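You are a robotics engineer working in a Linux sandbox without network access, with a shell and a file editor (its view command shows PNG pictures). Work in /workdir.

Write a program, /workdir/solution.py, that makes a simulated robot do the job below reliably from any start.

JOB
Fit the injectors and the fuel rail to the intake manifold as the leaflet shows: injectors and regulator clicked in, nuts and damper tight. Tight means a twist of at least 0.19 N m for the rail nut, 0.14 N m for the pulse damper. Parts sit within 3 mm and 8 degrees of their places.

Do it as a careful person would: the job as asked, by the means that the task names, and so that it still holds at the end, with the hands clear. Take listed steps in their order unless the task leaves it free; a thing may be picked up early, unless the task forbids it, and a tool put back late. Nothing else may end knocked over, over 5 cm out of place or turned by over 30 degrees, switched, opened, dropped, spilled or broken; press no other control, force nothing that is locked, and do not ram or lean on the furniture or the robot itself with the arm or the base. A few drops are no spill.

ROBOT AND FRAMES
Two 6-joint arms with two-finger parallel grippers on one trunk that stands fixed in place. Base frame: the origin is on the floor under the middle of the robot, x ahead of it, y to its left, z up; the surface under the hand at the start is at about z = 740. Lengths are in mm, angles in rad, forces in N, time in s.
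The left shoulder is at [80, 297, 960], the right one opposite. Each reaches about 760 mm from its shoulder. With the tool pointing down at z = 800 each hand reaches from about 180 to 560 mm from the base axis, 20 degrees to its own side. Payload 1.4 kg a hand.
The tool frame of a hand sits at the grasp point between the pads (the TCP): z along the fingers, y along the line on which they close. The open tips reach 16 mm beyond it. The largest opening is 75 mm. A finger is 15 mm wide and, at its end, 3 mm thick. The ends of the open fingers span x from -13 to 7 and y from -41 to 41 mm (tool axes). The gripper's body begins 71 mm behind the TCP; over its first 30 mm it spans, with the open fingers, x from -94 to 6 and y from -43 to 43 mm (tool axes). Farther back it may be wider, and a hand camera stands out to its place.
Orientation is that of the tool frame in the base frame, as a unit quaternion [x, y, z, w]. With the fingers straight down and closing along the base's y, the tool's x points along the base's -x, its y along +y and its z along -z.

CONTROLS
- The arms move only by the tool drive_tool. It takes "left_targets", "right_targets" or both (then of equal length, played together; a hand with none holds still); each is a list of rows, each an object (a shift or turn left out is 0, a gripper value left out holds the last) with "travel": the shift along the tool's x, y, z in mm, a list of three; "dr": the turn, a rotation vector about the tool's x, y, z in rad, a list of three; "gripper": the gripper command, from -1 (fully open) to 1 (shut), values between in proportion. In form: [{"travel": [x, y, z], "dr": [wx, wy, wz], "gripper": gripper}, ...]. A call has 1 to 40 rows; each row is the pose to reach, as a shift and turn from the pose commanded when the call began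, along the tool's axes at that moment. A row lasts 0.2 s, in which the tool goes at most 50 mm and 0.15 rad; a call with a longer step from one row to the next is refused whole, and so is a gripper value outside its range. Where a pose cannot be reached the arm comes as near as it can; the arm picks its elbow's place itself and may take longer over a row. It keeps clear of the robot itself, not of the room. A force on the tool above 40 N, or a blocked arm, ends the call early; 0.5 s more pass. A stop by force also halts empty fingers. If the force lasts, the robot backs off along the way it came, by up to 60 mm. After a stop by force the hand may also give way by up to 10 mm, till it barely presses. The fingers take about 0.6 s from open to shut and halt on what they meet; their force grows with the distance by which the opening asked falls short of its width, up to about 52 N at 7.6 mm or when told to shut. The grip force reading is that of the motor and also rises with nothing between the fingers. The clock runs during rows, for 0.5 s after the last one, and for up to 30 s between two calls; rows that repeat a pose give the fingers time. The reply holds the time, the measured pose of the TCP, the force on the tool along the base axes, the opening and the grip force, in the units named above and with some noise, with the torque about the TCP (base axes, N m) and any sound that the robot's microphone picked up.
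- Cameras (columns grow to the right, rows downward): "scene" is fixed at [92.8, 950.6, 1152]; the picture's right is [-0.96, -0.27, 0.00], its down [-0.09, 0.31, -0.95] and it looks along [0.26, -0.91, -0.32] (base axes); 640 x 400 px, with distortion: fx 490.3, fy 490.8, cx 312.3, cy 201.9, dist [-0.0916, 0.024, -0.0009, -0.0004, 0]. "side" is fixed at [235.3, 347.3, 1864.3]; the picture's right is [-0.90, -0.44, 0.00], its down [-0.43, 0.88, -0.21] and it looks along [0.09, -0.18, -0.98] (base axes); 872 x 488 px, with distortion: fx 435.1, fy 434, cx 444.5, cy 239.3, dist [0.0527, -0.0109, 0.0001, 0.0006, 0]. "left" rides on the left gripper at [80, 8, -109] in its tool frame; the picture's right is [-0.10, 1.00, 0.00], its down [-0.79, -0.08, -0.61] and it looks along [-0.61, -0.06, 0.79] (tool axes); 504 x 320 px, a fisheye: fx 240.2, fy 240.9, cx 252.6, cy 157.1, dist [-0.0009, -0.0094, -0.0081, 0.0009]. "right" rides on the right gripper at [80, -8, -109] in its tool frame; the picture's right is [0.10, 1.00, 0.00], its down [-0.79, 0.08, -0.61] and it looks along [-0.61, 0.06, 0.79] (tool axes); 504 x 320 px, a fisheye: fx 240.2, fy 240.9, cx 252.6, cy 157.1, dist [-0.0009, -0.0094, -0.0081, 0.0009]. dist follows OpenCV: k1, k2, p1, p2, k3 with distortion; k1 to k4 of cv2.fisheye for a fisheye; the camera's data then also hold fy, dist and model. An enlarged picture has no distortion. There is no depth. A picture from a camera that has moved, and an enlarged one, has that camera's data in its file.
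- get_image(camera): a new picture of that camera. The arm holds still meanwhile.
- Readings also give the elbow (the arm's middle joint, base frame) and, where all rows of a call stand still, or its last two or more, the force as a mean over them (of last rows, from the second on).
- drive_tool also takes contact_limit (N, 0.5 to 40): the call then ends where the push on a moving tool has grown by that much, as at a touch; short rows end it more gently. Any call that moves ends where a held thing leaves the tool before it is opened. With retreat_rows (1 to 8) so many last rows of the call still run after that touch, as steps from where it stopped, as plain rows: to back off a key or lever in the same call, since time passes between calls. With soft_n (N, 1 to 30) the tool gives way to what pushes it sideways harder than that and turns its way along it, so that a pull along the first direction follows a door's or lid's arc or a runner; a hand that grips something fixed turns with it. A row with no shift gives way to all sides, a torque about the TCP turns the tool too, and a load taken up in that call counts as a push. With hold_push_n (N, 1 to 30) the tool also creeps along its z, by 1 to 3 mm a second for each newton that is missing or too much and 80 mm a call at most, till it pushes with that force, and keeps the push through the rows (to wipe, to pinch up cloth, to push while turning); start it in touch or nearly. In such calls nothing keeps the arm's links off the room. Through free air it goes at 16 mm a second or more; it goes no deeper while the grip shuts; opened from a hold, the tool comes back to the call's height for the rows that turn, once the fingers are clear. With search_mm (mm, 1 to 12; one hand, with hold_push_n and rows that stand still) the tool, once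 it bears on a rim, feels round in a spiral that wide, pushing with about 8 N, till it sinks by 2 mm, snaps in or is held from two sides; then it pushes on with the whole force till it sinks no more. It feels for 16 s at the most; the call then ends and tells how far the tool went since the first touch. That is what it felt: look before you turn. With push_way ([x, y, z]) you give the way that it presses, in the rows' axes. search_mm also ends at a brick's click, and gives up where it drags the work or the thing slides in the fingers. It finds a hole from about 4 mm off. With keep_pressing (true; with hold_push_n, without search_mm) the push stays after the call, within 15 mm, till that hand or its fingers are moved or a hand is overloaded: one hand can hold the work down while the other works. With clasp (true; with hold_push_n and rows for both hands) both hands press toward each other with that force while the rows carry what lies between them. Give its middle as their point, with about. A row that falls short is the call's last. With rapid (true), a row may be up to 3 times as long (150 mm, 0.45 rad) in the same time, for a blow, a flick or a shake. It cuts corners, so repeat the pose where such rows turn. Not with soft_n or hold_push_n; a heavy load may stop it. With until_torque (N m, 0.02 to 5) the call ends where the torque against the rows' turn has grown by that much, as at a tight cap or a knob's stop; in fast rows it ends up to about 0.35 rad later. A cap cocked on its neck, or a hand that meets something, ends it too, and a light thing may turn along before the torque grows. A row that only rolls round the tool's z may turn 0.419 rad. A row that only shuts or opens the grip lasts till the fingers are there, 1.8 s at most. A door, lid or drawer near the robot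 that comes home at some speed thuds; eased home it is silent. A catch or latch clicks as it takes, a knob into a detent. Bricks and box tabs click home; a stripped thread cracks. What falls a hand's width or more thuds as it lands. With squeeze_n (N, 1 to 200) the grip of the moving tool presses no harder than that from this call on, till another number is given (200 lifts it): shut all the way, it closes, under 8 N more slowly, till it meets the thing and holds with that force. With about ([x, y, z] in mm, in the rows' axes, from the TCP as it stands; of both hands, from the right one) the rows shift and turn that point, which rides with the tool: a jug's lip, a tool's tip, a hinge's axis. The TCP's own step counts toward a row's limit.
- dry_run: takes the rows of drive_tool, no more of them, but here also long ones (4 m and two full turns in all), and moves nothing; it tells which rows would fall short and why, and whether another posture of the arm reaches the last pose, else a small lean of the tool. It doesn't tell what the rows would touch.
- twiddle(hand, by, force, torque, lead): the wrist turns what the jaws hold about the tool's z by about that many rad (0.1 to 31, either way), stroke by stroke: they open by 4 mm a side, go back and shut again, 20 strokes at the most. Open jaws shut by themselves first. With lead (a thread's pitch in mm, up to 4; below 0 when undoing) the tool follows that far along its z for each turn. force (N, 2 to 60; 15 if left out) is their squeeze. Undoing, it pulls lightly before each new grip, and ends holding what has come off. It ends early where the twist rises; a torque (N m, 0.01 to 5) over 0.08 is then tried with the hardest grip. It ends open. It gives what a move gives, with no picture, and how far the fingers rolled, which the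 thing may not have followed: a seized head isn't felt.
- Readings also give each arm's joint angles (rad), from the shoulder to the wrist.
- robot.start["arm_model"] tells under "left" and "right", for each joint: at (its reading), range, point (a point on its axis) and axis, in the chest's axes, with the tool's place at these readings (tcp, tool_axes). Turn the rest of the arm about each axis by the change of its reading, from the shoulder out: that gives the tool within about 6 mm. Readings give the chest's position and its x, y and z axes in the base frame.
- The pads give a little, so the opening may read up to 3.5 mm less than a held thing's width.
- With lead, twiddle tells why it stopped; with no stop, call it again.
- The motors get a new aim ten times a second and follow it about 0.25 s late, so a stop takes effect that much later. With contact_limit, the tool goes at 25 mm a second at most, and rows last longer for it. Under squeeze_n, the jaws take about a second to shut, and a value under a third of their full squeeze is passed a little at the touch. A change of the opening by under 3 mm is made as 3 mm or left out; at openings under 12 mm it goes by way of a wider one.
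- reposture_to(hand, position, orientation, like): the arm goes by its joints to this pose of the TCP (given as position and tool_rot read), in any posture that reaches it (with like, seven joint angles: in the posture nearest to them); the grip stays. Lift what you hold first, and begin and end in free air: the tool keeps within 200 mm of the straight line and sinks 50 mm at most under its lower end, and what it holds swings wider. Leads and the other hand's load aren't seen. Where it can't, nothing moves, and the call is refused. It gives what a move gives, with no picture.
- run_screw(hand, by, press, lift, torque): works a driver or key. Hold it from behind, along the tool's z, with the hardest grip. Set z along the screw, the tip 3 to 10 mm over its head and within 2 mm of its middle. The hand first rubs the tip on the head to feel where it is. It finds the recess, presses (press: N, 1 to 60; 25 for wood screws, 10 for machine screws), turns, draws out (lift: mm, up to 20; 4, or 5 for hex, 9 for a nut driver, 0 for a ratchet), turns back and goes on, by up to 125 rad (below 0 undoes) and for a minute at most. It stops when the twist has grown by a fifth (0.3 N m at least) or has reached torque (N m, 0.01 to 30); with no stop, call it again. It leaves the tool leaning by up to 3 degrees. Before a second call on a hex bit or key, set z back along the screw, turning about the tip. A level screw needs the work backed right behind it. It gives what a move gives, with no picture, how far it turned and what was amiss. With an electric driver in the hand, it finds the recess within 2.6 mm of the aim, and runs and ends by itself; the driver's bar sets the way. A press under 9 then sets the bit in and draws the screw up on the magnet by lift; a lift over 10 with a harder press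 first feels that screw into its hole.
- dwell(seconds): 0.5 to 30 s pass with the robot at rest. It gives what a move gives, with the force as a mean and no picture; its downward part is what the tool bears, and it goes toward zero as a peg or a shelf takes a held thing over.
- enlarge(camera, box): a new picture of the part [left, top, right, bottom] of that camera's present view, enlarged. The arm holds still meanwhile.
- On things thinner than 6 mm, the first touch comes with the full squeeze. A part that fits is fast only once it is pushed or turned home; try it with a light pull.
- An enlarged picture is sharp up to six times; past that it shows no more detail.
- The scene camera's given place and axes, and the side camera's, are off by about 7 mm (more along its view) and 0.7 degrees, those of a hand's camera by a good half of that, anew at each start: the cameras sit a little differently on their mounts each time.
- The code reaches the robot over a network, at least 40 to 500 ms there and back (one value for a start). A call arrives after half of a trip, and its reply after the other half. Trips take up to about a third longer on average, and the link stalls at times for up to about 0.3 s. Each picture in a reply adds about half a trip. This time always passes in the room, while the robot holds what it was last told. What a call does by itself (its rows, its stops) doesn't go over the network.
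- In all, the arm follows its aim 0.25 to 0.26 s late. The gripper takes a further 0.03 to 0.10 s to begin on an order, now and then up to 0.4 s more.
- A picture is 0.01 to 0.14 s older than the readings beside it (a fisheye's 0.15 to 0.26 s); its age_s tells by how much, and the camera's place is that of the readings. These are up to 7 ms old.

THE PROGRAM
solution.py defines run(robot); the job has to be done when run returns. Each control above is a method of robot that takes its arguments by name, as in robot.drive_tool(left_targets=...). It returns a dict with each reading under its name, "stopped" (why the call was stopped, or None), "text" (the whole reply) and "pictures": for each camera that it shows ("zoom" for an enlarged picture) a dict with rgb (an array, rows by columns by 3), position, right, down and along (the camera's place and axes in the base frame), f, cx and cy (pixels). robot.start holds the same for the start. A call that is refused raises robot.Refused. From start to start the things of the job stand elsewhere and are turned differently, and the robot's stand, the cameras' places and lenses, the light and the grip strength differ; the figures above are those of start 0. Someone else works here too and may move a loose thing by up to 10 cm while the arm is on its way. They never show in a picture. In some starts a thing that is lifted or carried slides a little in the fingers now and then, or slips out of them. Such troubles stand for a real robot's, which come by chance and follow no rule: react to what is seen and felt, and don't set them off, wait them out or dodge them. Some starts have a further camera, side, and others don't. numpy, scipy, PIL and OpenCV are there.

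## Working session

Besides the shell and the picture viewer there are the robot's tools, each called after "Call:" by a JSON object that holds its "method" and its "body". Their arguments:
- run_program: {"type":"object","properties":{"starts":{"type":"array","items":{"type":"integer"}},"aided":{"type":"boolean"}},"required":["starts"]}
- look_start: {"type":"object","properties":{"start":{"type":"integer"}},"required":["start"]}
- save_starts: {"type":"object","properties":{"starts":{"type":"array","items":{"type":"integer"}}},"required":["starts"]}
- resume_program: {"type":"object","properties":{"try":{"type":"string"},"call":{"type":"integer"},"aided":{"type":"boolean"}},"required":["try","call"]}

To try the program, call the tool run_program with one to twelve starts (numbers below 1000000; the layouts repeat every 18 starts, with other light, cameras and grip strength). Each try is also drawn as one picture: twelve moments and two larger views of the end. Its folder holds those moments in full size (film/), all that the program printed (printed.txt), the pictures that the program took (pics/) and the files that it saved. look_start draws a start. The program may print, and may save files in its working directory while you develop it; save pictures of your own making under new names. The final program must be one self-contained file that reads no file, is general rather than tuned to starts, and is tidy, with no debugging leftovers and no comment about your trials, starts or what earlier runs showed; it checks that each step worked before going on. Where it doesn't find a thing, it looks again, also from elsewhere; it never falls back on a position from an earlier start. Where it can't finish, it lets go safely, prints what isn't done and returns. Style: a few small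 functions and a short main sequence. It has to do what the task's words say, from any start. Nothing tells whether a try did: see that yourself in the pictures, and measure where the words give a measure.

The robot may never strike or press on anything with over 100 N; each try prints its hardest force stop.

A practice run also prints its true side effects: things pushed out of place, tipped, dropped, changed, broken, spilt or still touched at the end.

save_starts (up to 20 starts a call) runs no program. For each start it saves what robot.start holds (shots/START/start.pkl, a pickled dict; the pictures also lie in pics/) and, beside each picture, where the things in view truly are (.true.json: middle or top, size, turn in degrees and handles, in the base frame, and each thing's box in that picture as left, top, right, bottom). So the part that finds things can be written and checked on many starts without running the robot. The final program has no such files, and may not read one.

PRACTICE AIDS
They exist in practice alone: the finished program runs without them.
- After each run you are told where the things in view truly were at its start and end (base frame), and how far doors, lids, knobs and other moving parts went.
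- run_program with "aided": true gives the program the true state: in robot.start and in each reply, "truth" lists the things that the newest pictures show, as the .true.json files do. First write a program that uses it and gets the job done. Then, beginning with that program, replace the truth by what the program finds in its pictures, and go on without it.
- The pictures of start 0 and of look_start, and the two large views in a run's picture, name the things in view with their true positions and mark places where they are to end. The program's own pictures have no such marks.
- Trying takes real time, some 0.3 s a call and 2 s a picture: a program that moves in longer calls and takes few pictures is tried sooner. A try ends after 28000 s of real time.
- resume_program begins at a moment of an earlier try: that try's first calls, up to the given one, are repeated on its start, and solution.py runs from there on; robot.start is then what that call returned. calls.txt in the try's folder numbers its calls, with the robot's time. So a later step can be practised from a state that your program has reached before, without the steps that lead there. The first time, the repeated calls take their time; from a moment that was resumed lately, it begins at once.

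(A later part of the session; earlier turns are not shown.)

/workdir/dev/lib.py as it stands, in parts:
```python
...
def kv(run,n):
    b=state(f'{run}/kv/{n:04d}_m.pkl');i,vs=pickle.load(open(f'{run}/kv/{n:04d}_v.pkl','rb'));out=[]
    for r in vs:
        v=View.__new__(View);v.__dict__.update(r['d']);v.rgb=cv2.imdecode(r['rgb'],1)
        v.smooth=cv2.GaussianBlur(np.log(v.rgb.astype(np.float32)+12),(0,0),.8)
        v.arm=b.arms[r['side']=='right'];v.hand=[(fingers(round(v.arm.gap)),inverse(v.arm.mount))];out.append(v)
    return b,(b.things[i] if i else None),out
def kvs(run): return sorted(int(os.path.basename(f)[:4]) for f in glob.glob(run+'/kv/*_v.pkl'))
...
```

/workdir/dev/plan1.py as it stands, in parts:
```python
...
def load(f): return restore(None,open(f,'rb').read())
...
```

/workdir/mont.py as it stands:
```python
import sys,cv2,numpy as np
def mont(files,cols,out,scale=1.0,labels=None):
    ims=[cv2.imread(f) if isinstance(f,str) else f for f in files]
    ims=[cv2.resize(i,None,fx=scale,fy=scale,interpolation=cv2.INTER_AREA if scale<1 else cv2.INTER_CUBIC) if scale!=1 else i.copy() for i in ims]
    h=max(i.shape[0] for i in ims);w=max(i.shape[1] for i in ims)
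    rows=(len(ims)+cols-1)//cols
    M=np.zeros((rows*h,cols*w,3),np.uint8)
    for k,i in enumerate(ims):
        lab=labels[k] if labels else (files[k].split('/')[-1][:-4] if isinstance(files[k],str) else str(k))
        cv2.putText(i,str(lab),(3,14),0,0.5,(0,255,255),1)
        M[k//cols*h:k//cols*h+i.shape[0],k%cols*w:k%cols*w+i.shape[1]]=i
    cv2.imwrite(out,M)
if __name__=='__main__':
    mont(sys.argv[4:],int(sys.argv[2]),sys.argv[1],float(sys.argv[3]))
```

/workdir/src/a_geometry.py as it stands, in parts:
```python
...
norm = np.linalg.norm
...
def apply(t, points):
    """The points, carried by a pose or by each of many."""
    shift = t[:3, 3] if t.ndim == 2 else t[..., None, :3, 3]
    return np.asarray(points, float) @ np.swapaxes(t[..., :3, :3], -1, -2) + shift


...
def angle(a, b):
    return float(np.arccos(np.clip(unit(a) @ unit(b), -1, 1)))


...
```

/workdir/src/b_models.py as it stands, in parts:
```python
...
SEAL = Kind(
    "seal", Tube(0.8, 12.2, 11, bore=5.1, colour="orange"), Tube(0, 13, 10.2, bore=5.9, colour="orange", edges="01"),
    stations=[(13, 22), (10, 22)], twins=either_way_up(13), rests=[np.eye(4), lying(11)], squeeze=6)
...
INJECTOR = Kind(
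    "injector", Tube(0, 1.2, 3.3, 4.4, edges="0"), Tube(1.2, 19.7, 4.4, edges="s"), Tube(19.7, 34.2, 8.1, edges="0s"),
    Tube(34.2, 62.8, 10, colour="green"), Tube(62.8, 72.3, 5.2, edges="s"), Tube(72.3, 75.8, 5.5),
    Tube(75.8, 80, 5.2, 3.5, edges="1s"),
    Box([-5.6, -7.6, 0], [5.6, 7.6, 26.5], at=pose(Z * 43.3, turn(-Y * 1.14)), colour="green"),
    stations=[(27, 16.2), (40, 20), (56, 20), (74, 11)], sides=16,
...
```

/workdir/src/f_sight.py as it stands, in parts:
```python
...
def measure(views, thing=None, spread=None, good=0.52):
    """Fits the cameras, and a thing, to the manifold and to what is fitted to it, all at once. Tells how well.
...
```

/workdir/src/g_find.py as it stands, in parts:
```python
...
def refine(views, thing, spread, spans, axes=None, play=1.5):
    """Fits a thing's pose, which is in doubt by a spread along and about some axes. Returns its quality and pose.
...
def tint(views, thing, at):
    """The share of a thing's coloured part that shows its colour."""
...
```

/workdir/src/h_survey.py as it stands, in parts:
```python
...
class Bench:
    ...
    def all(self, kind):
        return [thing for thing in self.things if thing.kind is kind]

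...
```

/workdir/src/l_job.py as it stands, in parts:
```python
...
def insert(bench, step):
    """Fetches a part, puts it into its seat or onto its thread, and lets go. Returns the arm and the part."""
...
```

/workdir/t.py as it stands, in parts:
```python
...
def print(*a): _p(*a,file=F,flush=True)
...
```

```bash
cd /workdir && cat src/k_screw.py src/l_job.py src/m_main.py
```

```text
# ---------------------------------------------------------------- screwing

LEAD, SIXTH = 1.25 / (2 * np.pi), np.pi / 3
ON_THREAD = [0.3, 0.3, 0.5, 0.02, 0.02, 0.1]


def best_strokes(arm, thing):
    """How well the arm can turn a thing on its thread, in which grasp, and the yaws at which a stroke begins and ends."""
    tools, yaws = grasps(thing.kind)[0], -np.arange(36) * SIXTH / 4
    leans = np.arccos(-tools[:, 2, 2])
    tools = shifted(tools, np.outer(6 * np.sin(leans) + 5.5 * np.cos(leans) - 5.5, Z))
    q = arm.angles(pose(thing.at[:3, 3] - 6 * Z, turns(Z, yaws))[:, None] @ tools)
    ease, best = arm.leeway(q), (-np.inf,)
    ease[ease > 0.07] *= room_for(arm, q[ease > 0.07], arm.gap, obstacles(arm, thing, False)) > -4
    for steps in (12, 8, 4):
        runs = np.lib.stride_tricks.sliding_window_view(ease, steps + 1, axis=0).min(-1)
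        merit = np.where(runs > 0.07, np.minimum(runs, 0.25) - leans ** 2 + 0.05 * steps, -np.inf)
        first, grasp = np.unravel_index(merit.argmax(), merit.shape)
        best = max(best, (merit.max(), tools[grasp], yaws[first], yaws[first + steps]), key=lambda way: way[0])
    return best


def swing(arm, thing, grasp, by, pace, sink=0.0, **options):
    """Turns the hand clockwise round a thing's upright axis; tells whether it was stopped."""
    yaw, shares = yaw_of(arm.at @ inverse(grasp)), np.linspace(0, 1, int(abs(by) / pace) + 2)[1:]
    places = pose(thing.at[:3, 3] - np.outer(shares, Z * sink), turns(Z, yaw - by * shares))
    return arm.drive(arm.angles(places @ grasp), **options)


def tighten(arm, thing, torque, room):
    """Turns on in small steps, by some room at most, till the twist is a torque. Returns the greatest twist."""
    gap, twists = arm.gap, [0]
    while len(twists) < room / 0.03 and max(twists) < torque and arm.gap < gap + 1:
        arm.drive(arm.angles(turned(arm.at, -Z * 0.03, thing.at[:3, 3])[None].repeat(3, 0)))
        twists.append(arm.moment[2])
    return max(twists)


def screw_down(bench, thing, torque):
    """Screws a thing that has caught its thread down, stroke by stroke, till it is tight. Returns the arm."""
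    (merit, *stroke), arm = max(((best_strokes(arm, thing), arm) for arm in bench.arms), key=lambda way: way[0][0])
    if merit == -np.inf:
        raise Trouble(f"there is no room to turn the {thing.kind.name}")
    (grasp, first, last), width = stroke, thing.kind.stations[0][1]
    seat, idle, unseen_turn = thing.seat, [0.05], np.inf
    park(arm.other)
    for count in range(60):
        start = first - (first - yaw_of(thing.at) + 0.1) % SIXTH + 0.1 if thing.kind is NUT else first
        arm.jaws(width + SLACK)
        if count:
            swing(arm, thing, grasp, -2 - wrap(start - yaw_of(arm.at @ inverse(grasp)) - 2), 0.25, rapid=True)
        else:
            move(arm, upright(thing.at[:3, 3], start) @ grasp @ pose(-Z * 20))
        if unseen_turn > 12:
            height = thing.at[2, 3]
            unseen_turn = 0 if measure(pictures(arm, [thing.middle], 70), thing, ON_THREAD) > 0.38 else 10
            thing.rest = upright([*seat[:2, 3], height], start)
        arm.slide(upright(thing.at[:3, 3], start) @ grasp, 0.5)
        arm.jaws(0)
        pace = 0.09 if thing.at[2, 3] - seat[2, 3] < 1.2 else 0.14
        stopped = swing(arm, thing, grasp, start - last, pace, 0.8, until_torque=0.6 * torque)
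        left = wrap(yaw_of(arm.at @ inverse(grasp)) - last - 2) + 2
        needed = np.median(idle) + torque + 0.05
        tight = stopped and tighten(arm, thing, needed + 0.09, min(left + 0.1, 0.7)) > needed
        gone, unseen_turn = start - last - left, unseen_turn + start - last - left
        thing.rest = upright([*seat[:2, 3], max(thing.at[2, 3] - LEAD * gone, seat[2, 3])], yaw_of(arm.at @ inverse(grasp)))
        if tight:
            let_go(arm, width)
            thing.seat = upright(seat[:3, 3], yaw_of(thing.at))
            return arm
        idle += [] if stopped else [arm.moment[2]]
    raise Trouble(f"the {thing.kind.name} does not come tight")


# ---------------------------------------------------------------- the job

class Step:
    """A step of the leaflet: a kind of part and its seats on the manifold or the rail.

    The part enters its seat at a height over it, must be within some mm there and goes in to a depth, under a push.
    Then it may have to be pressed till it clicks, or be screwed down a length of thread to a torque.
    """

    def __init__(self, kind, host, seats, entry, within, depth=2.5, push=0.0, clicks=False, thread=0.0, torque=0.0):
        self.kind, self.host, self.seats, self.entry, self.within, self.depth = kind, host, seats, entry, within, depth
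        self.push, self.clicks, self.thread, self.torque = push, clicks, thread, torque
        self.lead = 0.8 * within * (kind is not RAIL)

    def open_seats(self, bench):
        host = bench.all(self.host)[0].at
        seats = pose(apply(host, self.seats[:, :3, 3]), self.seats[:, :3, :3])
        taken = [thing.at[:2, 3] for thing in bench.all(self.kind) if thing.fitted]
        return seats[[all(norm(seat[:2, 3] - place) > 10 for place in taken) for seat in seats]]


STEPS = [Step(SEAL, MANIFOLD, pose(PORTS + Z * PORT_FLOOR), 4.5, 0.6, push=4),
         Step(INJECTOR, MANIFOLD, pose(PORTS + Z * 36), 19.5, 1.0, push=6, clicks=True),
         Step(SPACER, MANIFOLD, pose(STUDS + Z * BOSS_TOP), 51, 0.8, push=4),
         Step(RAIL, MANIFOLD, pose([Z * RAIL_SEAT]), 17.5, 0.8, 10.5),
         Step(NUT, MANIFOLD, pose(STUDS + Z * 137.8), 10.2, 0.6, 8.4, thread=7.4, torque=0.19),
         Step(REGULATOR, RAIL, upright([SOCKET + Z * 36.2], -np.pi / 2), 8.8, 0.7, push=9, clicks=True),
         Step(DAMPER, RAIL, pose([NIPPLE + Z * 37.8]), 9.2, 0.6, 7.4, thread=4.2, torque=0.14)]


def enter(arm, step, seat, host):
    """Lowers the held part into its seat, or starts it on its thread. Returns the seat as it has been measured.

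    A soft wrist gives way under a push and lets the part slide from under it, so the part starts on the wrist's side.
    """
    thing, tried = arm.load, []
    wrist = apply(seat @ inverse(thing.hold), -TCP - 35 * Z) - seat[:3, 3]
    inward = wrist * [1, 1, 0] / max(norm(wrist[:2]), 0.4 * wrist[2])
    for along, across in ((1, 0), (2, 0), (1, 1), (1, -1), (0, 0)):
        aside = step.lead * (along * inward + across * np.cross(Z, unit(inward)))
        seat = line_up(arm, seat, step.entry, step.within, host, aside, tried)
        if lower(arm, step, seat) and (not step.thread or start_thread(arm)):
            return seat
        arm.push(1)
        arm.jaws(0, thing.kind.squeeze)
        arm.slide(shifted(arm.at, Z * (step.entry + 10 - rise(thing, seat))), 0.4)
    raise Trouble(f"the {step.kind.name} does not go into its seat")


def lower(arm, step, seat):
    """Pushes the held part down, and harder only once it is in; tells whether it has gone all the way.

    The rail goes on in a soft grip, as a firm one would lever the injectors out of their clicks.
    """
    thing, force = arm.load, 3 if step.kind is RAIL else 4
    if step.kind is RAIL:
        arm.jaws(0, 5)
    arm.push(force, (rise(thing, seat) - step.depth + 3) / force + 1)
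    for _ in range(3 if step.push else 0):
        before = rise(thing, seat)
        if before > step.depth and slide_of(thing, seat) > 2.5:
            break
        arm.press(feet(thing.kind, thing.at).mean(0), step.push)
        arm.push(3, max(rise(thing, seat), 3) / 3)
        if not step.depth < rise(thing, seat) < before - 1.5:
            break
    return rise(thing, seat) < step.depth and slide_of(thing, seat) < 9


def start_thread(arm):
    """Turns the held part by a sixth under a light push; tells whether it then holds against a light pull."""
    thing = arm.load
    swing(arm, thing, inverse(upright(thing.at[:3, 3], yaw_of(thing.at))) @ arm.at, SIXTH, 0.1,
          hold_push_n=4, push_way=(-arm.at[2, :3]).tolist())
    height = thing.at[2, 3]
    arm.push(-3, 3)
    return thing.at[2, 3] - height < 9


def click_in(arm):
    for force in (23, 30, 33):
        if not arm.clicked():
            arm.press(arm.load.at[:3, 3], force)
    if not arm.clicked():
        raise Trouble(f"the {arm.load.kind.name} does not click in")


def rise(thing, seat):
    return (feet(thing.kind, thing.at) - feet(thing.kind, seat))[:, 2].mean()


def slide_of(thing, seat):
    return norm((feet(thing.kind, thing.at) - feet(thing.kind, seat)).mean(0)[:2])


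def is_seated(arm, thing):
    """Looks with both hands' cameras whether a part that the arm has let go sits in its seat."""
    thing.rest, tried = thing.seat, []
    marks, size = marks_on(thing, thing.seat)
    for attempt in range(3):
        slack = (0.1 + 0.1 * attempt) * min(1, 30 / thing.shape.reach)
        eyes = watch(arm.other if attempt == 1 else arm, marks.mean(0), thing, tried)
        views = [view for one in eyes for view in pictures(one, marks, size)]
        if measure(views, thing, [2, 2, 3, slack, slack, slack / 2], 0.6) > 0.38:
            off = feet(thing.kind, thing.at) - feet(thing.kind, thing.seat)
            return (np.abs(off) < [4, 4, 2.6]).all() and angle(thing.at[:3, 2], thing.seat[:3, 2]) < 0.1
    raise Lost(thing)


def press_flat(arm, thing, over):
    """From a pose over it, presses with both fingertips on a ring that sits askew, a little toward its high side."""
    park(arm.other)
    move(arm, over)
    up = thing.at[:3, 2] * np.sign(thing.at[2, 2])
    point = thing.middle + up * thing.shape.middle[2] - 3 * unit(up * [1, 1, 0])
    tips = apply(arm.at, [[-5, 0, 15.5], [7, 0, 15.5]])
    lowest = tips[0] + (tips[1] - tips[0]) * np.clip(0.5 + (tips[0, 2] - tips[1, 2]) / 3, 0, 1)
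    arm.jaws(13)
    arm.slide(shifted(arm.at, point + 4 * Z - lowest), 0.5, 0.8)
    arm.push(3, 2)
    arm.press(point, 9)
    arm.push(1)
    arm.slide(arm.at @ pose(-Z * BACK), 0.6)
    arm.jaws(40)


def insert(bench, step):
    """Fetches a part, puts it into its seat or onto its thread, and lets go. Returns the arm and the part."""
    loose = [thing for thing in bench.all(step.kind) if not thing.fitted]
    seats = shifted(step.open_seats(bench), Z * step.thread)
    arm, seat = fetch(bench, loose, seats, step.entry - step.thread, SIXTH * bool(step.thread))
    thing = arm.load
    note_pops(bench)
    thing.seat = enter(arm, step, shifted(seat, -Z * step.thread), bench.all(step.host)[0])
    thing.sunk, thing.caught = step.entry, bool(step.thread)
    if step.clicks:
        click_in(arm)
    ease_off(arm)
    let_go(arm, arm.width, upright(thing.seat[:3, 3] + Z * step.thread, yaw_of(thing.at)) if step.thread else None)
    return arm, thing


def fit_part(bench, step):
    """Fits one part and checks that it sits."""
    begun = [(None, thing) for thing in bench.all(step.kind) if thing.caught and not thing.fitted]
    arm, thing = begun[0] if begun else insert(bench, step)
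    if step.thread:
        arm = screw_down(bench, thing, step.torque)
    over = arm.at
    for _ in range(3):
        thing.fitted = is_seated(arm, thing) or step.clicks
        if thing.fitted or step.kind is not SEAL or slide_of(thing, thing.seat) > 5:
            break
        press_flat(arm, thing, over)
    if not thing.fitted:
        raise Trouble(f"the {step.kind.name} does not sit in its place")
    if step.kind is INJECTOR:
        thing.rest = upright(thing.seat[:3, 3], yaw_of(thing.at))


def note_pops(bench):
    """A pop tells that the part nearest to the hand has come out of its click: it has to be fitted again."""
    covered = any(rail.fitted for rail in bench.all(RAIL))
    for arm in bench.arms:
        clicked = [thing for thing in bench.all(REGULATOR if covered else INJECTOR) if thing.sunk]
        for (sound, place), (following, _) in itertools.pairwise(arm.sounds + [(None, None)]):
            if sound == "pop" and following != "snap" and clicked:
                nearest = min(clicked, key=lambda thing: norm(thing.middle - place))
                nearest.fitted &= bool(norm(nearest.middle - place) > 120)
        arm.sounds.clear()


def laying_poses(bench, arm):
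    """The tool's poses that have its load just over a free part of the table, and how far that is from lying at rest."""
    thing, (yaw, tilt) = arm.load, grid(np.arange(12) * np.pi / 6, np.arange(-0.6, 1, 0.15)).T
    hands = pose(rot=turns(Z, yaw) @ DOWN @ turns(-Y, tilt))
    skin, rises = apply(hands @ thing.hold, thing.kind.skin), (hands[:, None] @ thing.hold @ thing.kind.twins)[..., 2, 2]
    hands[:, :3, 3] = Z * 12 - np.c_[skin.mean(1)[:, :2], skin[..., 2].min(1)]
    leans = np.abs(np.arcsin(np.clip(rises, -1, 1)) - np.arcsin(thing.kind.rests[0][2, 2])).min(1)
    places = apply(bench.manifold.at, grid(range(-160, 100, 35), range(-420, 421, 35), [0]))
    places = places[clearance(places[:, None] + 12 * Z, 0.0, obstacles(arm, other=False), floor=-np.inf) > 20]
    return (pose(places)[:, None] @ hands).reshape(-1, 4, 4), np.tile(leans, len(places))


def put_away(bench, arm):
    """Lays what the hand holds on a free part of the table."""
    thing, (tools, leans) = arm.load, laying_poses(bench, arm)
    cost = effort(arm, thing, tools, round(arm.gap), LIFT) + np.abs(tools[:, 1, 3]) / 400 + 8 * leans
    skin = apply(tools[cost < NEVER] @ thing.hold, thing.kind.skin)
    room = clearance(skin, 0.0, obstacles(arm, other=False), 70, -np.inf)
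    cost[cost < NEVER] += np.where(room > 3, 60 / np.maximum(room, 3), NEVER)
    if cost.min() == NEVER:
        raise Trouble(f"there is no room to lay the {thing.kind.name} down")
    park(arm.other)
    move(arm, tools[cost.argmin()])
    arm.push(3, 6)
    ease_off(arm)
    let_go(arm, arm.gap)


def recover(bench, trouble):
    """Frees the hands after a trouble. A thing that is lost is forgotten, but for where it was seen last."""
    lost = trouble.thing if isinstance(trouble, Lost) else None
    for arm in sorted(bench.arms, key=lambda arm: bool(arm.load)):
        arm.rest()
        if arm.load and arm.gap < 3:
            lost, arm.load.rest, arm.load.arm, arm.load = arm.load, arm.load.at, None, None
        if norm(arm.at[:3, 3] - home(arm)[:3, 3]) > 30:
            arm.mishaps.append(arm.at)
            with contextlib.suppress(Trouble):
                lift(arm) if arm.load and arm.load.arm is arm else let_go(arm, arm.gap - SLACK * (not arm.shut))
    if lost and lost.arm:
        put_away(bench, lost.arm)
    if lost in bench.things and not lost.fitted and not lost.caught:
        bench.things.remove(lost)
        bench.lost.append(lost)
        bench.last_seen[lost.kind] = lost.middle


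def steps_left(bench):
    note_pops(bench)
    return [step for step in STEPS if sum(thing.fitted for thing in bench.all(step.kind)) < len(step.seats)]


def carry_out(bench, step):
    """Fits the next part of a step, once the hands are free for it and all such parts are known."""
    for arm in bench.arms:
        if arm.load and arm.load.kind is not step.kind:
            put_away(bench, arm)
    if step.kind in bench.last_seen or all(thing.fitted for thing in bench.all(step.kind)):
        look_for(bench, step.kind, bench.last_seen.pop(step.kind, None))
    fit_part(bench, step)


def work(bench):
    """Goes through the steps, and goes on after a trouble till there are too many of them in a row."""
    troubles = []
    for _ in range(60):
        try:
            if troubles:
                recover(bench, troubles[-1])
            if not steps_left(bench):
                return
            carry_out(bench, steps_left(bench)[0])
            troubles.clear()
        except Trouble as trouble:
            print(f"Trouble: {trouble}.")
            troubles.append(trouble)
            if len(troubles) > 8:
                return


def clear_hands(bench):
    for arm in bench.arms:
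        with contextlib.suppress(Trouble, arm.robot.Refused):
            if arm.load:
                put_away(bench, arm)
            park(arm)


def run(robot):
    bench = Bench(robot)
    try:
        survey(bench)
        work(bench)
    except (Trouble, robot.Refused) as trouble:
        print(f"Stopped: {trouble}.")
    clear_hands(bench)
    left = ", ".join(step.kind.name for step in steps_left(bench))
    print(f"Not done: {left}." if left else "All parts are fitted.")
```

```bash
cd /workdir && cat dev/trace.py dev/tail_common.py dev/full.py dev/lib.py dev/ed.py build.sh res2.sh dev/lg.sh
```

```text
B=[None];VW=[None]
def st(arm,tag=''):
    b=B[0];t=arm.load
    log('   ',tag,arm.side[0],'F',arm.force,'gap',arm.gap,('load '+rel(b,t.at)) if t else apply(inverse(b.manifold.at),apply(arm.at,PINCH)).round(1))
def tru(name):
    log('    truth',name,[(t['centre'],t['yaw'],t['tilt']) for t in (B[0].arms[0].robot.truth or []) if t['name']==name])
def _ref(r,views,thing,*a,**k): VW[0]=(r[0],views)
traced('refine',_ref)
PRE=[None]
def _look(r,arm,thing,doubt):
    log('  look',arm.side,thing.kind.name,f'{VW[0][0]:.2f}','moved',(thing.middle-PRE[0]).round(1),rel(B[0],thing.at));snap(VW[0][1][-1],'look',[thing])
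traced('look',_look,lambda arm,thing,d:PRE.__setitem__(0,thing.middle))
def _hold(r,arm):
    d=difference(PRE[0],arm.load.hold)*DEG;log('  hold',arm.side,f'{r or 0:.2f}',d.round(1),'gap',arm.gap);[snap(v,f'hold{i}') for i,v in enumerate(VW[0][1])]
traced('check_hold',_hold,lambda arm:PRE.__setitem__(0,arm.load.hold))
def _m0(views,thing=None,*a,**k): PRE[0]=({v.arm:v.arm.at for v in views},thing and thing.hold,time.time());dump(views,thing)
def _m1(r,views,thing=None,*a,**k):
    log('  measure',f'{r:.2f} {time.time()-PRE[0][2]:.1f}s',*[f'{a.side[0]}{(a.at[:3,3]-t[:3,3]).round(1)}' for a,t in PRE[0][0].items()],*([f'hold{(difference(PRE[0][1],thing.hold)*DEG).round(1)}'] if thing and thing.arm else []),rel(B[0],thing.at) if thing else '')
    [snap(v,f'm{i}') for i,v in enumerate(views) if v.model!='fisheye' or r<.5]
def dump(views,thing):
    os.makedirs('kv',exist_ok=True);save(B[0],'m','kv')
    pickle.dump((thing and B[0].things.index(thing),[dict(side=v.arm.side,rgb=cv2.imencode('.jpg',v.rgb,[cv2.IMWRITE_JPEG_QUALITY,97,cv2.IMWRITE_JPEG_SAMPLING_FACTOR,cv2.IMWRITE_JPEG_SAMPLING_FACTOR_444])[1],d={k:x for k,x in v.__dict__.items() if k not in('rgb','smooth','arm','hand')}) for v in views]),open(f'kv/{Counted.n:04d}_v.pkl','wb'))
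traced('measure',_m1,_m0)
def _gr(arm,thing,g,w):
    g=inverse(thing.kind.spine)@g;log('grip',arm.side,thing.kind.name,f'h{apply(g,PINCH)[2]:.0f} t{np.arccos(-g[2,2]):.2f}',rel(B[0],thing.at))
traced('grip',lambda r,arm,*a:st(arm,'gripped'),_gr)
def still(arm,n=3,**o):
    r=arm.robot.drive_tool(**{arm.side+'_targets':[{}]*n},**o);arm.note(r);return r
def way(arm): return (-arm.at[2,:3]).tolist()
_run=run
def run(robot):
    if 'BLOBS' in globals(): globals()['BLOB']=base64.b64decode(BLOBS[min(BLOBS,key=lambda t:abs(t-robot.start['time_s']))])
    robot=Counted(robot);bench=B[0]=restore(robot,BLOB) if 'BLOB' in globals() else Bench(robot)
    try: body(bench)
    except Exception: log(traceback.format_exc());print(traceback.format_exc()[-300:])
    save(bench,'end')
def see(arm,t,size=70):
    measure([v for a in (arm,arm.other) for v in pictures(a,apply(t.at,STUDS+Z*20) if t.kind is RAIL else [t.middle],size)],t)
TN={SEAL:'injector seal',INJECTOR:'fuel injector',SPACER:'rail spacer',RAIL:'fuel rail',NUT:'rail nut',REGULATOR:'pressure regulator',DAMPER:'pulse damper'}
def near(t):
    c=[x for x in (B[0].arms[0].robot.truth or []) if x['name']==TN[t.kind]]
    if not c: return ''
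    x=min(c,key=lambda x:norm(x['centre']-t.middle));return f"true {x['centre']} {x['yaw']} {x['tilt']}"
_follow=Arm.follow
def follow_(arm,*a,**k):
    try: _follow(arm,*a,**k)
    finally:
        if norm(arm.force)>13: st(arm,'FORCE')
Arm.follow=follow_
_push=Arm.push
def push_(arm,f,*a,**k):
    r=_push(arm,f,*a,**k)
    if f!=1: st(arm,f'push{f} {k or ""}')
    return r
Arm.push=push_
_press=Arm.press
def press_(arm,p,f):
    r=_press(arm,p,f);st(arm,f'press{f}');return r
Arm.press=press_
traced('swing',lambda r,arm,t,g,by,*a,**k:by>0 and log('    swing',f'{by:.2f}',bool(r),apply(inverse(B[0].manifold.at),apply(arm.at,PINCH)).round(1),'Mz',arm.moment[2],'gap',arm.gap,f'z {t.at[2,3]-740:.1f}',near(t)))
traced('tighten',lambda r,arm,t,tq,room:log('    tighten',r,f'{tq:.2f} {room:.2f}',arm.moment[2],arm.gap,near(t)))
traced('best_strokes',lambda r,arm,*a:log('  strokes',arm.side,f'{r[0]:.2f}',len(r)>1 and (f't{np.arccos(-r[1][2,2]):.2f}',np.round(r[2:],2))))
traced('is_seated',lambda r,e,t:log('  seated',r,near(t)))
traced('fit_part',lambda r,b,s:(save(b,s.kind.name),log('FITTED',s.kind.name,f'{b.arms[0].robot.t:.0f}s',usage())))
def _insp(r,bench,kind,place):
    log('inspect',kind.name,place.round(),f'{r[0]:.2f}',r[1] is not None and rel(bench,r[1]))
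    if r[1] is not None: snap(LAST[0],f'insp_{kind.name}_{r[0]:.2f}',[Thing(kind,r[1])])
LAST=[None]
traced('close_view',lambda r,*a:r and LAST.__setitem__(0,r))
traced('inspect',_insp)
traced('find_large',lambda r,v,k:log('large',k.name,f'{r[0]:.2f}',r[1] is not None and rel(B[0],r[1])))
traced('find_leaflet',lambda r,v,k:log('large leaflet',f'{r[0]:.2f}',r[1] is not None and rel(B[0],r[1])))
def _sv(r,b):
    log('SURVEY',{k.name:len(b.all(k)) for k in [*PARTS,*LARGE] if len(b.all(k))!=PARTS.get(k,1)},b.manifold.at[:3,3],usage());save(b,'survey')
traced('survey',_sv)
def _rc(b,t): log('TROUBLE',t,''.join(f' <{f.name}' for f in traceback.extract_tb(t.__traceback__)[::-1] if f.name!='g'));save(b,'trouble')
traced('recover',lambda r,*a:log('recovered',r),_rc)
traced('look_for',lambda *a:0,lambda b,k,n=None:log('LOOK_FOR',k.name,n))
traced('put_away',lambda *a:0,lambda b,a:log('PUT_AWAY',a.side))
traced('set_down',lambda *a:0,lambda a,p:log('SET_DOWN',a.side,rel(B[0],p)))
traced('press_flat',lambda *a:0,lambda a,p,o:log('PRESS_FLAT',a.side))
traced('twist_of',lambda r,*a:abs(r)>.05 and log('  TWIST',r))
traced('start_thread',lambda r,a:log('  thread',r,near(a.load)))
traced('line_up',lambda r,arm,*a:save(B[0],'lined'))
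traced('best_shove',lambda r,b,t:log('SHOVE',t.middle,r[0],r[3],r[4]))


# ================================================================ DEV ONLY
import pickle, time, traceback, base64, os
np.set_printoptions(suppress=True, precision=2, linewidth=190)
LOG = open("log.txt", "a")
T0 = time.time()
DEG = np.array([1, 1, 1, 57.3, 57.3, 57.3])
cv2.setNumThreads(1)
try:
    import ctypes,re as _re
        _l=ctypes.CDLL(_p)
        for _n in ('openblas_set_num_threads','scipy_openblas_set_num_threads64_','scipy_openblas_set_num_threads','openblas_set_num_threads64_'):
            if hasattr(_l,_n): getattr(_l,_n)(1)
except Exception: pass
import resource
def usage(): return f'cpu {time.process_time():.0f}s mem {resource.getrusage(resource.RUSAGE_SELF).ru_maxrss//1024}M'
class Counted:
    n = 0
    def __init__(self, robot): self.robot, self.start, self.Refused, self.t, self.truth, self.pics = robot, robot.start, robot.Refused, 0, robot.start.get('truth'), 0
    def __getattr__(self, name):
        def call(**k):
            Counted.n += 1
            r = getattr(self.robot, name)(**k)
            self.t = r.get('time_s', self.t); self.last = r
            if r.get('truth'): self.truth = r['truth']
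            txt = r.get('text', '')
            if r.get('stopped') or 'sound' in txt or 'heard' in txt or 'click' in txt or 'thud' in txt or 'crack' in txt:
                log('   !!', name, r.get('stopped'), {a: b for a, b in r.items() if a.startswith('sound')}, [l for l in txt.split('\n') if not l.startswith(('left', 'right', 'chest', 'time'))][:4])
            return r
        return call
def log(*a):
    print(f"[{Counted.n:4d} {time.time()-T0:5.0f}]", *a, file=LOG, flush=True)
def truth(reply, name):
    return [t for t in (reply.get("truth") or []) if t["name"] == name]
KINDS = {k.name: k for k in list(globals().values()) if isinstance(k, Kind)}
def save(bench, tag, where='st'):
    arms = [{k: v for k, v in a.__dict__.items() if k not in ('robot', 'things', 'other', 'load', 'reply', 'whole')} for a in bench.arms]
    lens = [{k: v for k, v in a.whole.__dict__.items() if k in ('model', 'dist', 'focal', 'centre', 'size')} for a in bench.arms]
    things = [dict({k: v for k, v in t.__dict__.items() if k not in ('shape',)}, kind=t.kind.name, arm=t.arm and t.arm.side) for t in bench.things]
    os.makedirs(where, exist_ok=True)
    pickle.dump((Counted.n, arms, lens, things), open(f'{where}/{Counted.n:04d}_{tag}.pkl', 'wb'))
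def restore(robot, blob):
    n, arms, lens, things = pickle.loads(blob); Counted.n = n
    b = Bench.__new__(Bench); b.things, b.lost, b.arms, b.last_seen = [], [], [], {}
    for d, l in zip(arms, lens):
        a = Arm.__new__(Arm); a.__dict__.update(d); a.robot, a.things, a.load = robot, b.things, None; a.mishaps=d.get('mishaps',[]);a.sounds=d.get('sounds',[]);a.shut=d.get('shut',False)
        if len(a.error)>18: a.wander=a.error[18:];a.error=a.error[:18];a.doubt=a.doubt[:18,:18]
        a.whole = View.__new__(View); a.whole.__dict__.update(l); b.arms.append(a)
    b.arms[0].other, b.arms[1].other = b.arms[::-1]
    for d in things:
        t = Thing(KINDS[d['kind']], d['rest']); t.__dict__.update(d, kind=t.kind, arm=d['arm'] and b.arms[d['arm'] == 'right'])
        if t.arm: t.arm.load = t
        if t.seat is None and t.fitted: t.seat=t.rest
        b.things.append(t)
    b.manifold = b.things[0]
    if robot: [a.note(robot.start) for a in b.arms]
    return b
def draw(view, items, col=(0, 255, 255), step=1.0):
    im = view.rgb[..., ::-1].copy()
    for shape, T, screens in items:
        o = Outline(view, shape, inverse(view.at) @ T, screens, step)
        for x, y in o.origin.round().astype(int): im[y, x] = col
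    return im
def snap(view, tag, things=None):
    os.makedirs('ov', exist_ok=True)
    ts = view.arm.things if things is None else things
    im = draw(view, [(t.shape, t.at, screens_for(view, t)) for t in ts] + [(view.hand[0][0], view.at @ view.hand[0][1], [])], step=1.0 if view.model != 'fisheye' else 3)
    cv2.imwrite(f'ov/{Counted.n:04d}_{tag.replace(" ", "_")}.jpg', im, [cv2.IMWRITE_JPEG_QUALITY, 92])
def rel(bench, at):
    d = inverse(bench.manifold.at) @ at
    return f'{d[:3,3].round(1)} z{d[:3,2].round(2)} x{d[:3,0].round(2)}'
def traced(name, after, before=None):
    f = globals()[name]
    def g(*a, **k):
        if before: before(*a, **k)
        try: r = f(*a, **k)
        except Trouble as e:
            if name in ('look', 'check_hold'): after(None, *a, **k)
            raise
        after(r, *a, **k); return r
    globals()[name] = g
def body(b):
    try:
        if 'BLOB' not in globals(): survey(b)
        work(b)
    except Trouble as t: log('GAVE UP',t);print('GAVE UP',t)
    clear_hands(b);log('LEFT',[s.kind.name for s in steps_left(b)])
import glob,pickle,sys,os,json
sys.path.insert(0,'/workdir')
from mont import mont
for f in sorted(glob.glob('/workdir/src/*.py')): exec(compile(open(f).read(),f,'exec'))
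np.set_printoptions(suppress=True,precision=2,linewidth=170)
def draw(view,items,im=None,k=1,col=(0,255,255),step=1.0,screens=()):
    if im is None: im=cv2.resize(view.rgb[...,::-1],None,fx=k,fy=k,interpolation=cv2.INTER_CUBIC) if k!=1 else view.rgb[...,::-1].copy()
    for shape,T in items:
        o=Outline(view,shape,inverse(view.at)@T,[(s,inverse(view.at)@t) for s,t in screens],step)
        for p in (o.origin+.5)*k-.5:
            x,y=int(round(p[0])),int(round(p[1]))
            if 0<=y<im.shape[0] and 0<=x<im.shape[1]: im[y,x]=col
    return im
def tri(obs):
    A=np.zeros((3,3));b=np.zeros(3)
    for v,p in obs:
        r=v.rays([p])[0];M=np.eye(3)-np.outer(r,r);A+=M;b+=M@v.at[:3,3]
    x=np.linalg.solve(A,b)
    return x,[round(float(norm(v.project(x)-p)),1) for v,p in obs]
class Bag: pass
def load_rec(path):
    rec,man,TR=pickle.load(open(path,'rb'));out=[]
    for r in rec:
        v=View.__new__(View);v.__dict__.update(r['d']);v.rgb=cv2.imdecode(r['rgb'],1)
        v.smooth=cv2.GaussianBlur(np.log(v.rgb.astype(np.float32)+12),(0,0),.8)
        v.tag=r['tag'];v.hand=[(fingers(round(r['gap'])),inverse(r['mount']))];v.arm=Bag();v.arm.side=r['side'];v.arm.things=[];v.arm.mount=r['mount'];v.arm.other=Bag();v.arm.other.at=r['other'];v.arm.other.gap=75
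        out.append(v)
    return out,man,TR
def state(path):
    import glob as g
    src=open('/workdir/dev/tail_common.py').read().replace('open("log.txt", "a")','open("/tmp/log.txt","a")')
    if 'restore' not in globals(): exec(src,globals())
    return restore(None,open(sorted(g.glob(path))[-1],'rb').read())
def pic(path,arm):
    d=json.load(open(path.replace('.png','.json')));d['rgb']=cv2.imread(path)[...,::-1]
    view=View(d);arm.set_read(view.given@inverse(arm.given_mount))
    view.at,view.arm=arm.at@arm.mount,arm;view.hand=[(fingers(round(arm.gap)),inverse(arm.mount))]
    return view
def kv(run,n):
    b=state(f'{run}/kv/{n:04d}_m.pkl');i,vs=pickle.load(open(f'{run}/kv/{n:04d}_v.pkl','rb'));out=[]
    for r in vs:
        v=View.__new__(View);v.__dict__.update(r['d']);v.rgb=cv2.imdecode(r['rgb'],1)
        v.smooth=cv2.GaussianBlur(np.log(v.rgb.astype(np.float32)+12),(0,0),.8)
        v.arm=b.arms[r['side']=='right'];v.hand=[(fingers(round(v.arm.gap)),inverse(v.arm.mount))];out.append(v)
    return b,(b.things[i] if i else None),out
def kvs(run): return sorted(int(os.path.basename(f)[:4]) for f in glob.glob(run+'/kv/*_v.pkl'))
DEG=np.array([1,1,1,57.3,57.3,57.3])
def sub(p,*pairs):
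    p='/workdir/'+p;s=open(p).read()
    for a,b in pairs:
        assert a in s,(p,a)
        s=s.replace(a,b)
    open(p,'w').write(s)
def func(p,name,new):
    import re
    p='/workdir/'+p;s=open(p).read()
    m=re.search(r'^( *)(def|class) '+name+r'\b.*\n(?:(?:\1 +.*)?\n)*',s,re.M);assert m,name
    tail=len(m.group(0))-len(m.group(0).rstrip('\n'))
    open(p,'w').write(s[:m.start()]+(new.strip('\n')+'\n'*tail if new.strip() else '')+s[m.end():])
#!/bin/bash
cd /workdir
if [ -n "$1" ]; then cat src/*.py dev/tail_common.py "$@" > solution.py; else cat src/*.py > solution.py; fi
python3 -m py_compile solution.py && wc -l solution.py
#!/bin/bash
# res2.sh tail state1 state2 ...   (several states, told apart by the robot's time)
cd /workdir; tail=$1; shift
python3 - "$@" > /tmp/blob.py <<'P'
import base64,sys,glob,os
print('BLOBS={')
for g in sys.argv[1:]:
    f=sorted(glob.glob(g))[-1];n=int(os.path.basename(f)[:4]);run=f.split('/st/')[0]
    t=[float(l.split()[1]) for l in open(run+'/calls.txt') if l.split()[0]==str(n)][0]
    print(f'{t}:{base64.b64encode(open(f,"rb").read())!r},');print(run,n,t,file=sys.stderr)
print('}')
P
./build.sh /tmp/blob.py dev/trace.py $tail
#!/bin/bash
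# lg.sh run from to : log lines between calls
awk -v a=$2 -v b=$3 '{n=substr($0,2,4)+0; if(n>=a&&n<=b) print}' /workdir/runs/$1/log.txt | sed -E 's/^\[ *([0-9]+) +[0-9]+\]/\1/; s/ x\[[^]]*\]//g; s/ +/ /g; s/\[ /[/g' | cut -c1-${4:-190}
```

```bash
cd /workdir && dev/lg.sh 049_start58 490 600 200 | cut -c1-220 | head -90
```

```text
490 hold left 0.58 [0.2 0.1 -0.2 -0.4 -0.4 -1.3] gap 15.7
490 grip right injector h74 t0.00 [-10.1 103.9 236.8] z[-0.79 -0.56 0.26]
494 look right injector 0.63 moved [-2.9 3. 1.9] [-12.6 106.4 238.6] z[-0.79 -0.55 0.25]
500 look right injector 0.67 moved [0.2 0. 0. ] [-12.2 106.3 238.7] z[-0.8 -0.55 0.25]
506 gripped r F [0. -1. -0.8] gap 9.7 [-71.2 65.3 256.6]
511 hold right 0.58 [1. 0.6 0.1 0. -1.2 -0.5] gap 9.7
520 measure 0.57 0.8s r[-4.3 0.6 -2. ] l[-0.2 0.2 -0.3] hold[-0.2 0.2 -1.1 -0.1 -0.3 -0.5] [-6.9 -45.6 62.7] z[0.01 -0.01 1. ]
531 measure 0.56 0.8s r[-1.1 0.2 0.1] l[0.2 0. -0. ] hold[-0.2 -0. -0.1 -0. 0. -0.4] [-1.9 -46.2 65.1] z[0.01 0. 1. ]
542 measure 0.57 0.9s r[0.2 -2.5 0.3] l[-0.6 -0.3 0. ] hold[-7.3 3.4 0.3 2.9 5.5 2.5] [-8.6 -46.4 59.2] z[0.1 -0.04 0.99]
552 measure 0.53 0.7s r[1.3 1.2 -1. ] l[0.3 0.2 -0.3] hold[-10.8 13.9 2.8 10.3 8.1 3.2] [-7.1 -27.3 59.9] z[0.14 -0.18 0.97]
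563 measure 0.55 1.0s r[-0.7 1.8 -0.4] l[0.6 0.3 -0.2] hold[-1.3 1.8 -0.5 2.6 1.8 0.1] [-0.8 -43.6 58.5] z[0.02 -0.04 1. ]
566 push4 r F [-0.4 2.9 7.1] gap 9.7 load [-0.6 -43.1 35.6] z[0.01 -0.03 1. ]
567 !! drive_tool None {} ['heard: snap']
567 press6 r F [0.1 3.7 6.4] gap 9.7 load [-1.2 -42.8 34.7] z[0.01 -0.03 1. ]
568 push3 r F [-3.8 0.6 5.1] gap 9.7 load [-1.3 -42.5 34.8] z[0.01 -0.03 1. ]
579 measure 0.60 3.7s r[0.8 -1.4 0.1] l[0.3 0.7 -0.9] [0.8 -43.2 35.8] z[-0. -0.02 1. ]
579 seated True true [466.0, -94.0, 816.0] -90.0 0
579 FITTED injector 787s cpu 108s mem 327M
581 grip left injector h27 t2.10 [-66.7 445. 9.4] z[0.63 0.78 0.01]
585 look left injector 0.57 moved [0.6 -0.9 1. ] [-65.9 444. 10.8] z[0.63 0.78 0.01]
589 look left injector 0.57 moved [-0.4 -0.2 0.3] [-66.4 443.8 11.4] z[0.63 0.78 0.01]
593 gripped l F [0.8 -0.8 1.2] gap 15.7 [-49.2 464.7 11.1]
596 hold left 0.62 [-0.1 0.1 0.6 0.1 0.2 3.8] gap 15.7
600 hold left 0.58 [0.2 -0. 0. -0.1 0.1 -0.2] gap 15.7
600 grip right injector h74 t0.60 [-58.6 130.6 302.8] z[0.27 -0.96 0.13]
```

```bash
cd /workdir && ls runs/049_start58/ov | awk '{n=substr($0,1,4)+0; if(n>=511&&n<=580) print}' | tr '\n' ' '; python3 mont.py /tmp/m.png 4 0.6 $(ls runs/049_start58/ov/05{20,31,42,52,63}_m[13].jpg); sed -n '511,566p' runs/049_start58/calls.txt | cut -c1-150 | head -60
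```

```text
0511_hold0.jpg 0520_m1.jpg 0520_m3.jpg 0531_m1.jpg 0531_m3.jpg 0542_m1.jpg 0542_m3.jpg 0552_m2.jpg 0563_m1.jpg 0563_m3.jpg 0579_m1.jpg 0579_m3.jpg 511 704.7 s enlarge
512 709.0 s drive_tool
513 712.9 s drive_tool
514 716.5 s drive_tool
515 717.6 s dwell
516 717.7 s get_image
517 717.9 s enlarge
518 719.0 s dwell
519 719.1 s get_image
520 719.3 s enlarge
521 721.8 s drive_tool
522 722.6 s drive_tool
523 723.4 s drive_tool
524 724.2 s drive_tool
525 725.0 s drive_tool
526 726.1 s dwell
527 726.2 s get_image
528 726.4 s enlarge
529 727.5 s dwell
530 727.6 s get_image
531 727.8 s enlarge
532 730.3 s drive_tool
533 731.1 s drive_tool
534 731.9 s drive_tool
535 732.7 s drive_tool
536 733.6 s drive_tool
537 734.7 s dwell
538 734.8 s get_image
539 734.9 s enlarge
540 736.1 s dwell
541 736.2 s get_image
542 736.4 s enlarge
543 739.5 s drive_tool
544 740.4 s drive_tool
545 741.2 s drive_tool
546 742.1 s drive_tool
547 743.4 s drive_tool
548 744.6 s dwell
549 744.7 s get_image
550 745.9 s dwell
551 746.0 s get_image
552 746.2 s enlarge
553 749.2 s drive_tool
554 750.0 s drive_tool
555 750.8 s drive_tool
556 751.6 s drive_tool
557 752.4 s drive_tool
558 753.5 s dwell
559 753.6 s get_image
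560 753.8 s enlarge
561 755.0 s dwell
562 755.1 s get_image
563 755.2 s enlarge
564 760.4 s drive_tool
565 763.5 s drive_tool
566 770.7 s drive_toolls: cannot access 'runs/049_start58/ov/0552_m[13].jpg': No such file or directory
```

View /tmp/m.png

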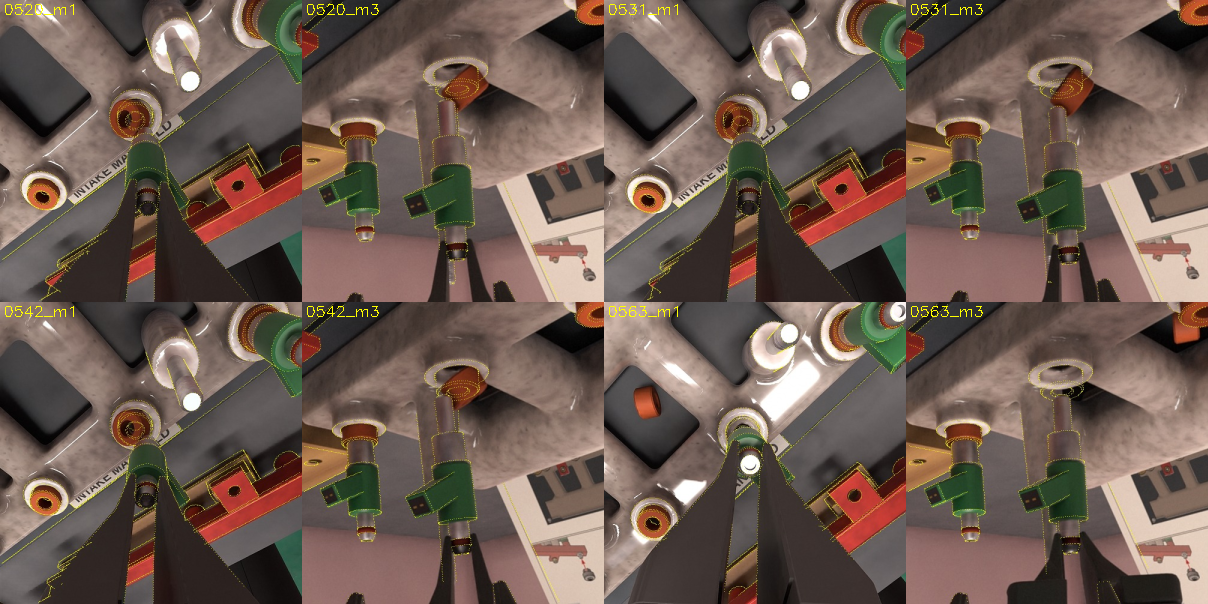

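```bash
cd /workdir && cat > /tmp/t5.py <<'E'
import sys;sys.path.insert(0,'dev')
from lib import *
import time
for run in sys.argv[1:]:
    out=[]
    for n in kvs(run):
        if n>1100: break
        i,_=pickle.load(open(f'{run}/kv/{n:04d}_v.pkl','rb'))
        if not i: continue
        b,t,views=kv(run,n)
        if t.kind is not INJECTOR or not t.arm: continue
        s=min([x for x in b.all(SEAL) if x.fitted],key=lambda x:norm(x.middle-t.at[:3,3]))
        if norm(s.middle-t.at[:3,3])>40: continue
        measure(views,t)
        vs=[v for v in views if v.model!='fisheye']
        if not vs: continue
        ti=tint(vs,s,s.at)
        q,at=refine(vs,s,[1,1,1,.1,.1,.01],[3,1.5,1],play=.5)
        out.append(f'{n}:{len(vs)} t{ti:.2f} q{q:.2f} d{norm(apply(at,s.shape.middle)-apply(s.seat,s.shape.middle)):.1f} a{min(angle(at[:3,2],Z),angle(at[:3,2],-Z)):.2f}')
    print(run,' | '.join(out),flush=True)
E
(OMP_NUM_THREADS=1 python3 /tmp/t5.py runs/049_start58 runs/049_start59 runs/049_start69 > /tmp/o1 2>&1 &  OMP_NUM_THREADS=1 python3 /tmp/t5.py runs/049_start71 runs/049_start55 runs/049_start70 > /tmp/o2 2>&1; wait); cat /tmp/o1 /tmp/o2
```

```text
runs/049_start58 447:2 t0.86 q0.66 d0.6 a0.01 | 454:2 t0.80 q0.66 d0.8 a0.01 | 520:2 t0.50 q0.33 d2.6 a0.07 | 531:2 t0.38 q0.20 d1.1 a0.24 | 542:2 t0.54 q0.34 d1.5 a0.16 | 552:1 t0.00 q0.02 d1.4 a0.07 | 563:2 t0.00 q0.06 d0.9 a0.09 | 625:2 t0.84 q0.69 d0.5 a0.00 | 636:2 t0.84 q0.70 d0.6 a0.01 | 644:2 t0.85 q0.71 d0.6 a0.01 | 709:2 t0.69 q0.70 d0.5 a0.00 | 720:2 t0.69 q0.69 d0.6 a0.01
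runs/049_start59 513:2 t0.70 q0.68 d0.4 a0.01 | 524:2 t0.65 q0.68 d0.7 a0.01 | 587:2 t0.77 q0.67 d1.1 a0.01 | 598:2 t0.71 q0.68 d1.0 a0.01 | 608:2 t0.72 q0.67 d1.0 a0.01 | 616:2 t0.73 q0.68 d1.1 a0.01 | 627:2 t0.71 q0.66 d1.0 a0.01 | 638:2 t0.70 q0.67 d1.0 a0.01 | 649:2 t0.67 q0.67 d1.0 a0.01 | 660:2 t0.70 q0.67 d1.1 a0.01 | 671:2 t0.66 q0.67 d1.0 a0.01 | 736:2 t0.77 q0.65 d0.9 a0.00 | 747:2 t0.73 q0.64 d0.8 a0.00 | 757:2 t0.77 q0.66 d0.8 a0.01 | 768:2 t0.74 q0.66 d0.9 a0.01 | 854:2 t0.80 q0.71 d0.8 a0.01 | 865:2 t0.82 q0.72 d0.7 a0.02 | 876:2 t0.82 q0.70 d0.9 a0.02 | 887:2 t0.80 q0.70 d0.8 a0.03 | 897:2 t0.82 q0.72 d0.7 a0.03
runs/049_start69 484:2 t0.93 q0.69 d0.6 a0.00 | 493:2 t0.91 q0.69 d0.6 a0.00 | 561:2 t0.87 q0.67 d0.5 a0.01 | 572:2 t0.86 q0.70 d0.4 a0.02 | 644:2 t0.87 q0.69 d0.6 a0.00 | 653:2 t0.87 q0.71 d0.5 a0.00 | 667:2 t0.86 q0.54 d2.9 a0.17 | 675:2 t0.86 q0.43 d2.6 a0.27 | 689:2 t0.84 q0.34 d3.1 a0.25 | 700:2 t0.86 q0.37 d3.0 a0.13 | 711:2 t0.87 q0.38 d2.9 a0.21 | 719:2 t0.89 q0.39 d3.1 a0.17 | 781:2 t0.72 q0.70 d0.5 a0.00 | 791:2 t0.78 q0.70 d0.5 a0.00 | 802:2 t0.74 q0.71 d0.5 a0.00
runs/049_start71 701:2 t0.86 q0.63 d0.5 a0.00 | 711:2 t0.78 q0.63 d0.4 a0.00 | 722:2 t0.83 q0.65 d0.5 a0.01 | 733:2 t0.80 q0.65 d0.3 a0.02 | 744:2 t0.81 q0.66 d0.3 a0.04 | 813:2 t0.88 q0.64 d0.5 a0.01 | 823:2 t0.85 q0.67 d0.3 a0.02 | 887:2 t0.81 q0.64 d1.6 a0.01 | 894:2 t0.78 q0.65 d1.5 a0.01 | 979:2 t0.87 q0.66 d0.1 a0.01 | 990:2 t0.83 q0.68 d0.2 a0.01
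runs/049_start55 571:2 t0.84 q0.66 d0.6 a0.01 | 582:2 t0.81 q0.68 d0.5 a0.03 | 670:2 t0.88 q0.69 d0.3 a0.01 | 681:2 t0.77 q0.68 d0.4 a0.01 | 772:2 t0.89 q0.65 d0.5 a0.01 | 780:2 t0.84 q0.69 d0.4 a0.02 | 791:2 t0.86 q0.70 d0.4 a0.01 | 802:2 t0.82 q0.70 d0.4 a0.01 | 885:2 t0.90 q0.71 d0.2 a0.01 | 896:2 t0.89 q0.72 d0.2 a0.01 | 907:2 t0.87 q0.73 d0.3 a0.01
runs/049_start70 657:2 t0.87 q0.71 d0.5 a0.01 | 668:2 t0.84 q0.72 d0.5 a0.02 | 679:2 t0.88 q0.71 d0.4 a0.02 | 690:2 t0.85 q0.71 d0.4 a0.02 | 780:2 t0.82 q0.70 d0.9 a0.01 | 791:2 t0.73 q0.68 d1.0 a0.01 | 859:2 t0.83 q0.70 d0.7 a0.01 | 870:2 t0.84 q0.71 d0.7 a0.02 | 878:2 t0.75 q0.70 d0.7 a0.01
```

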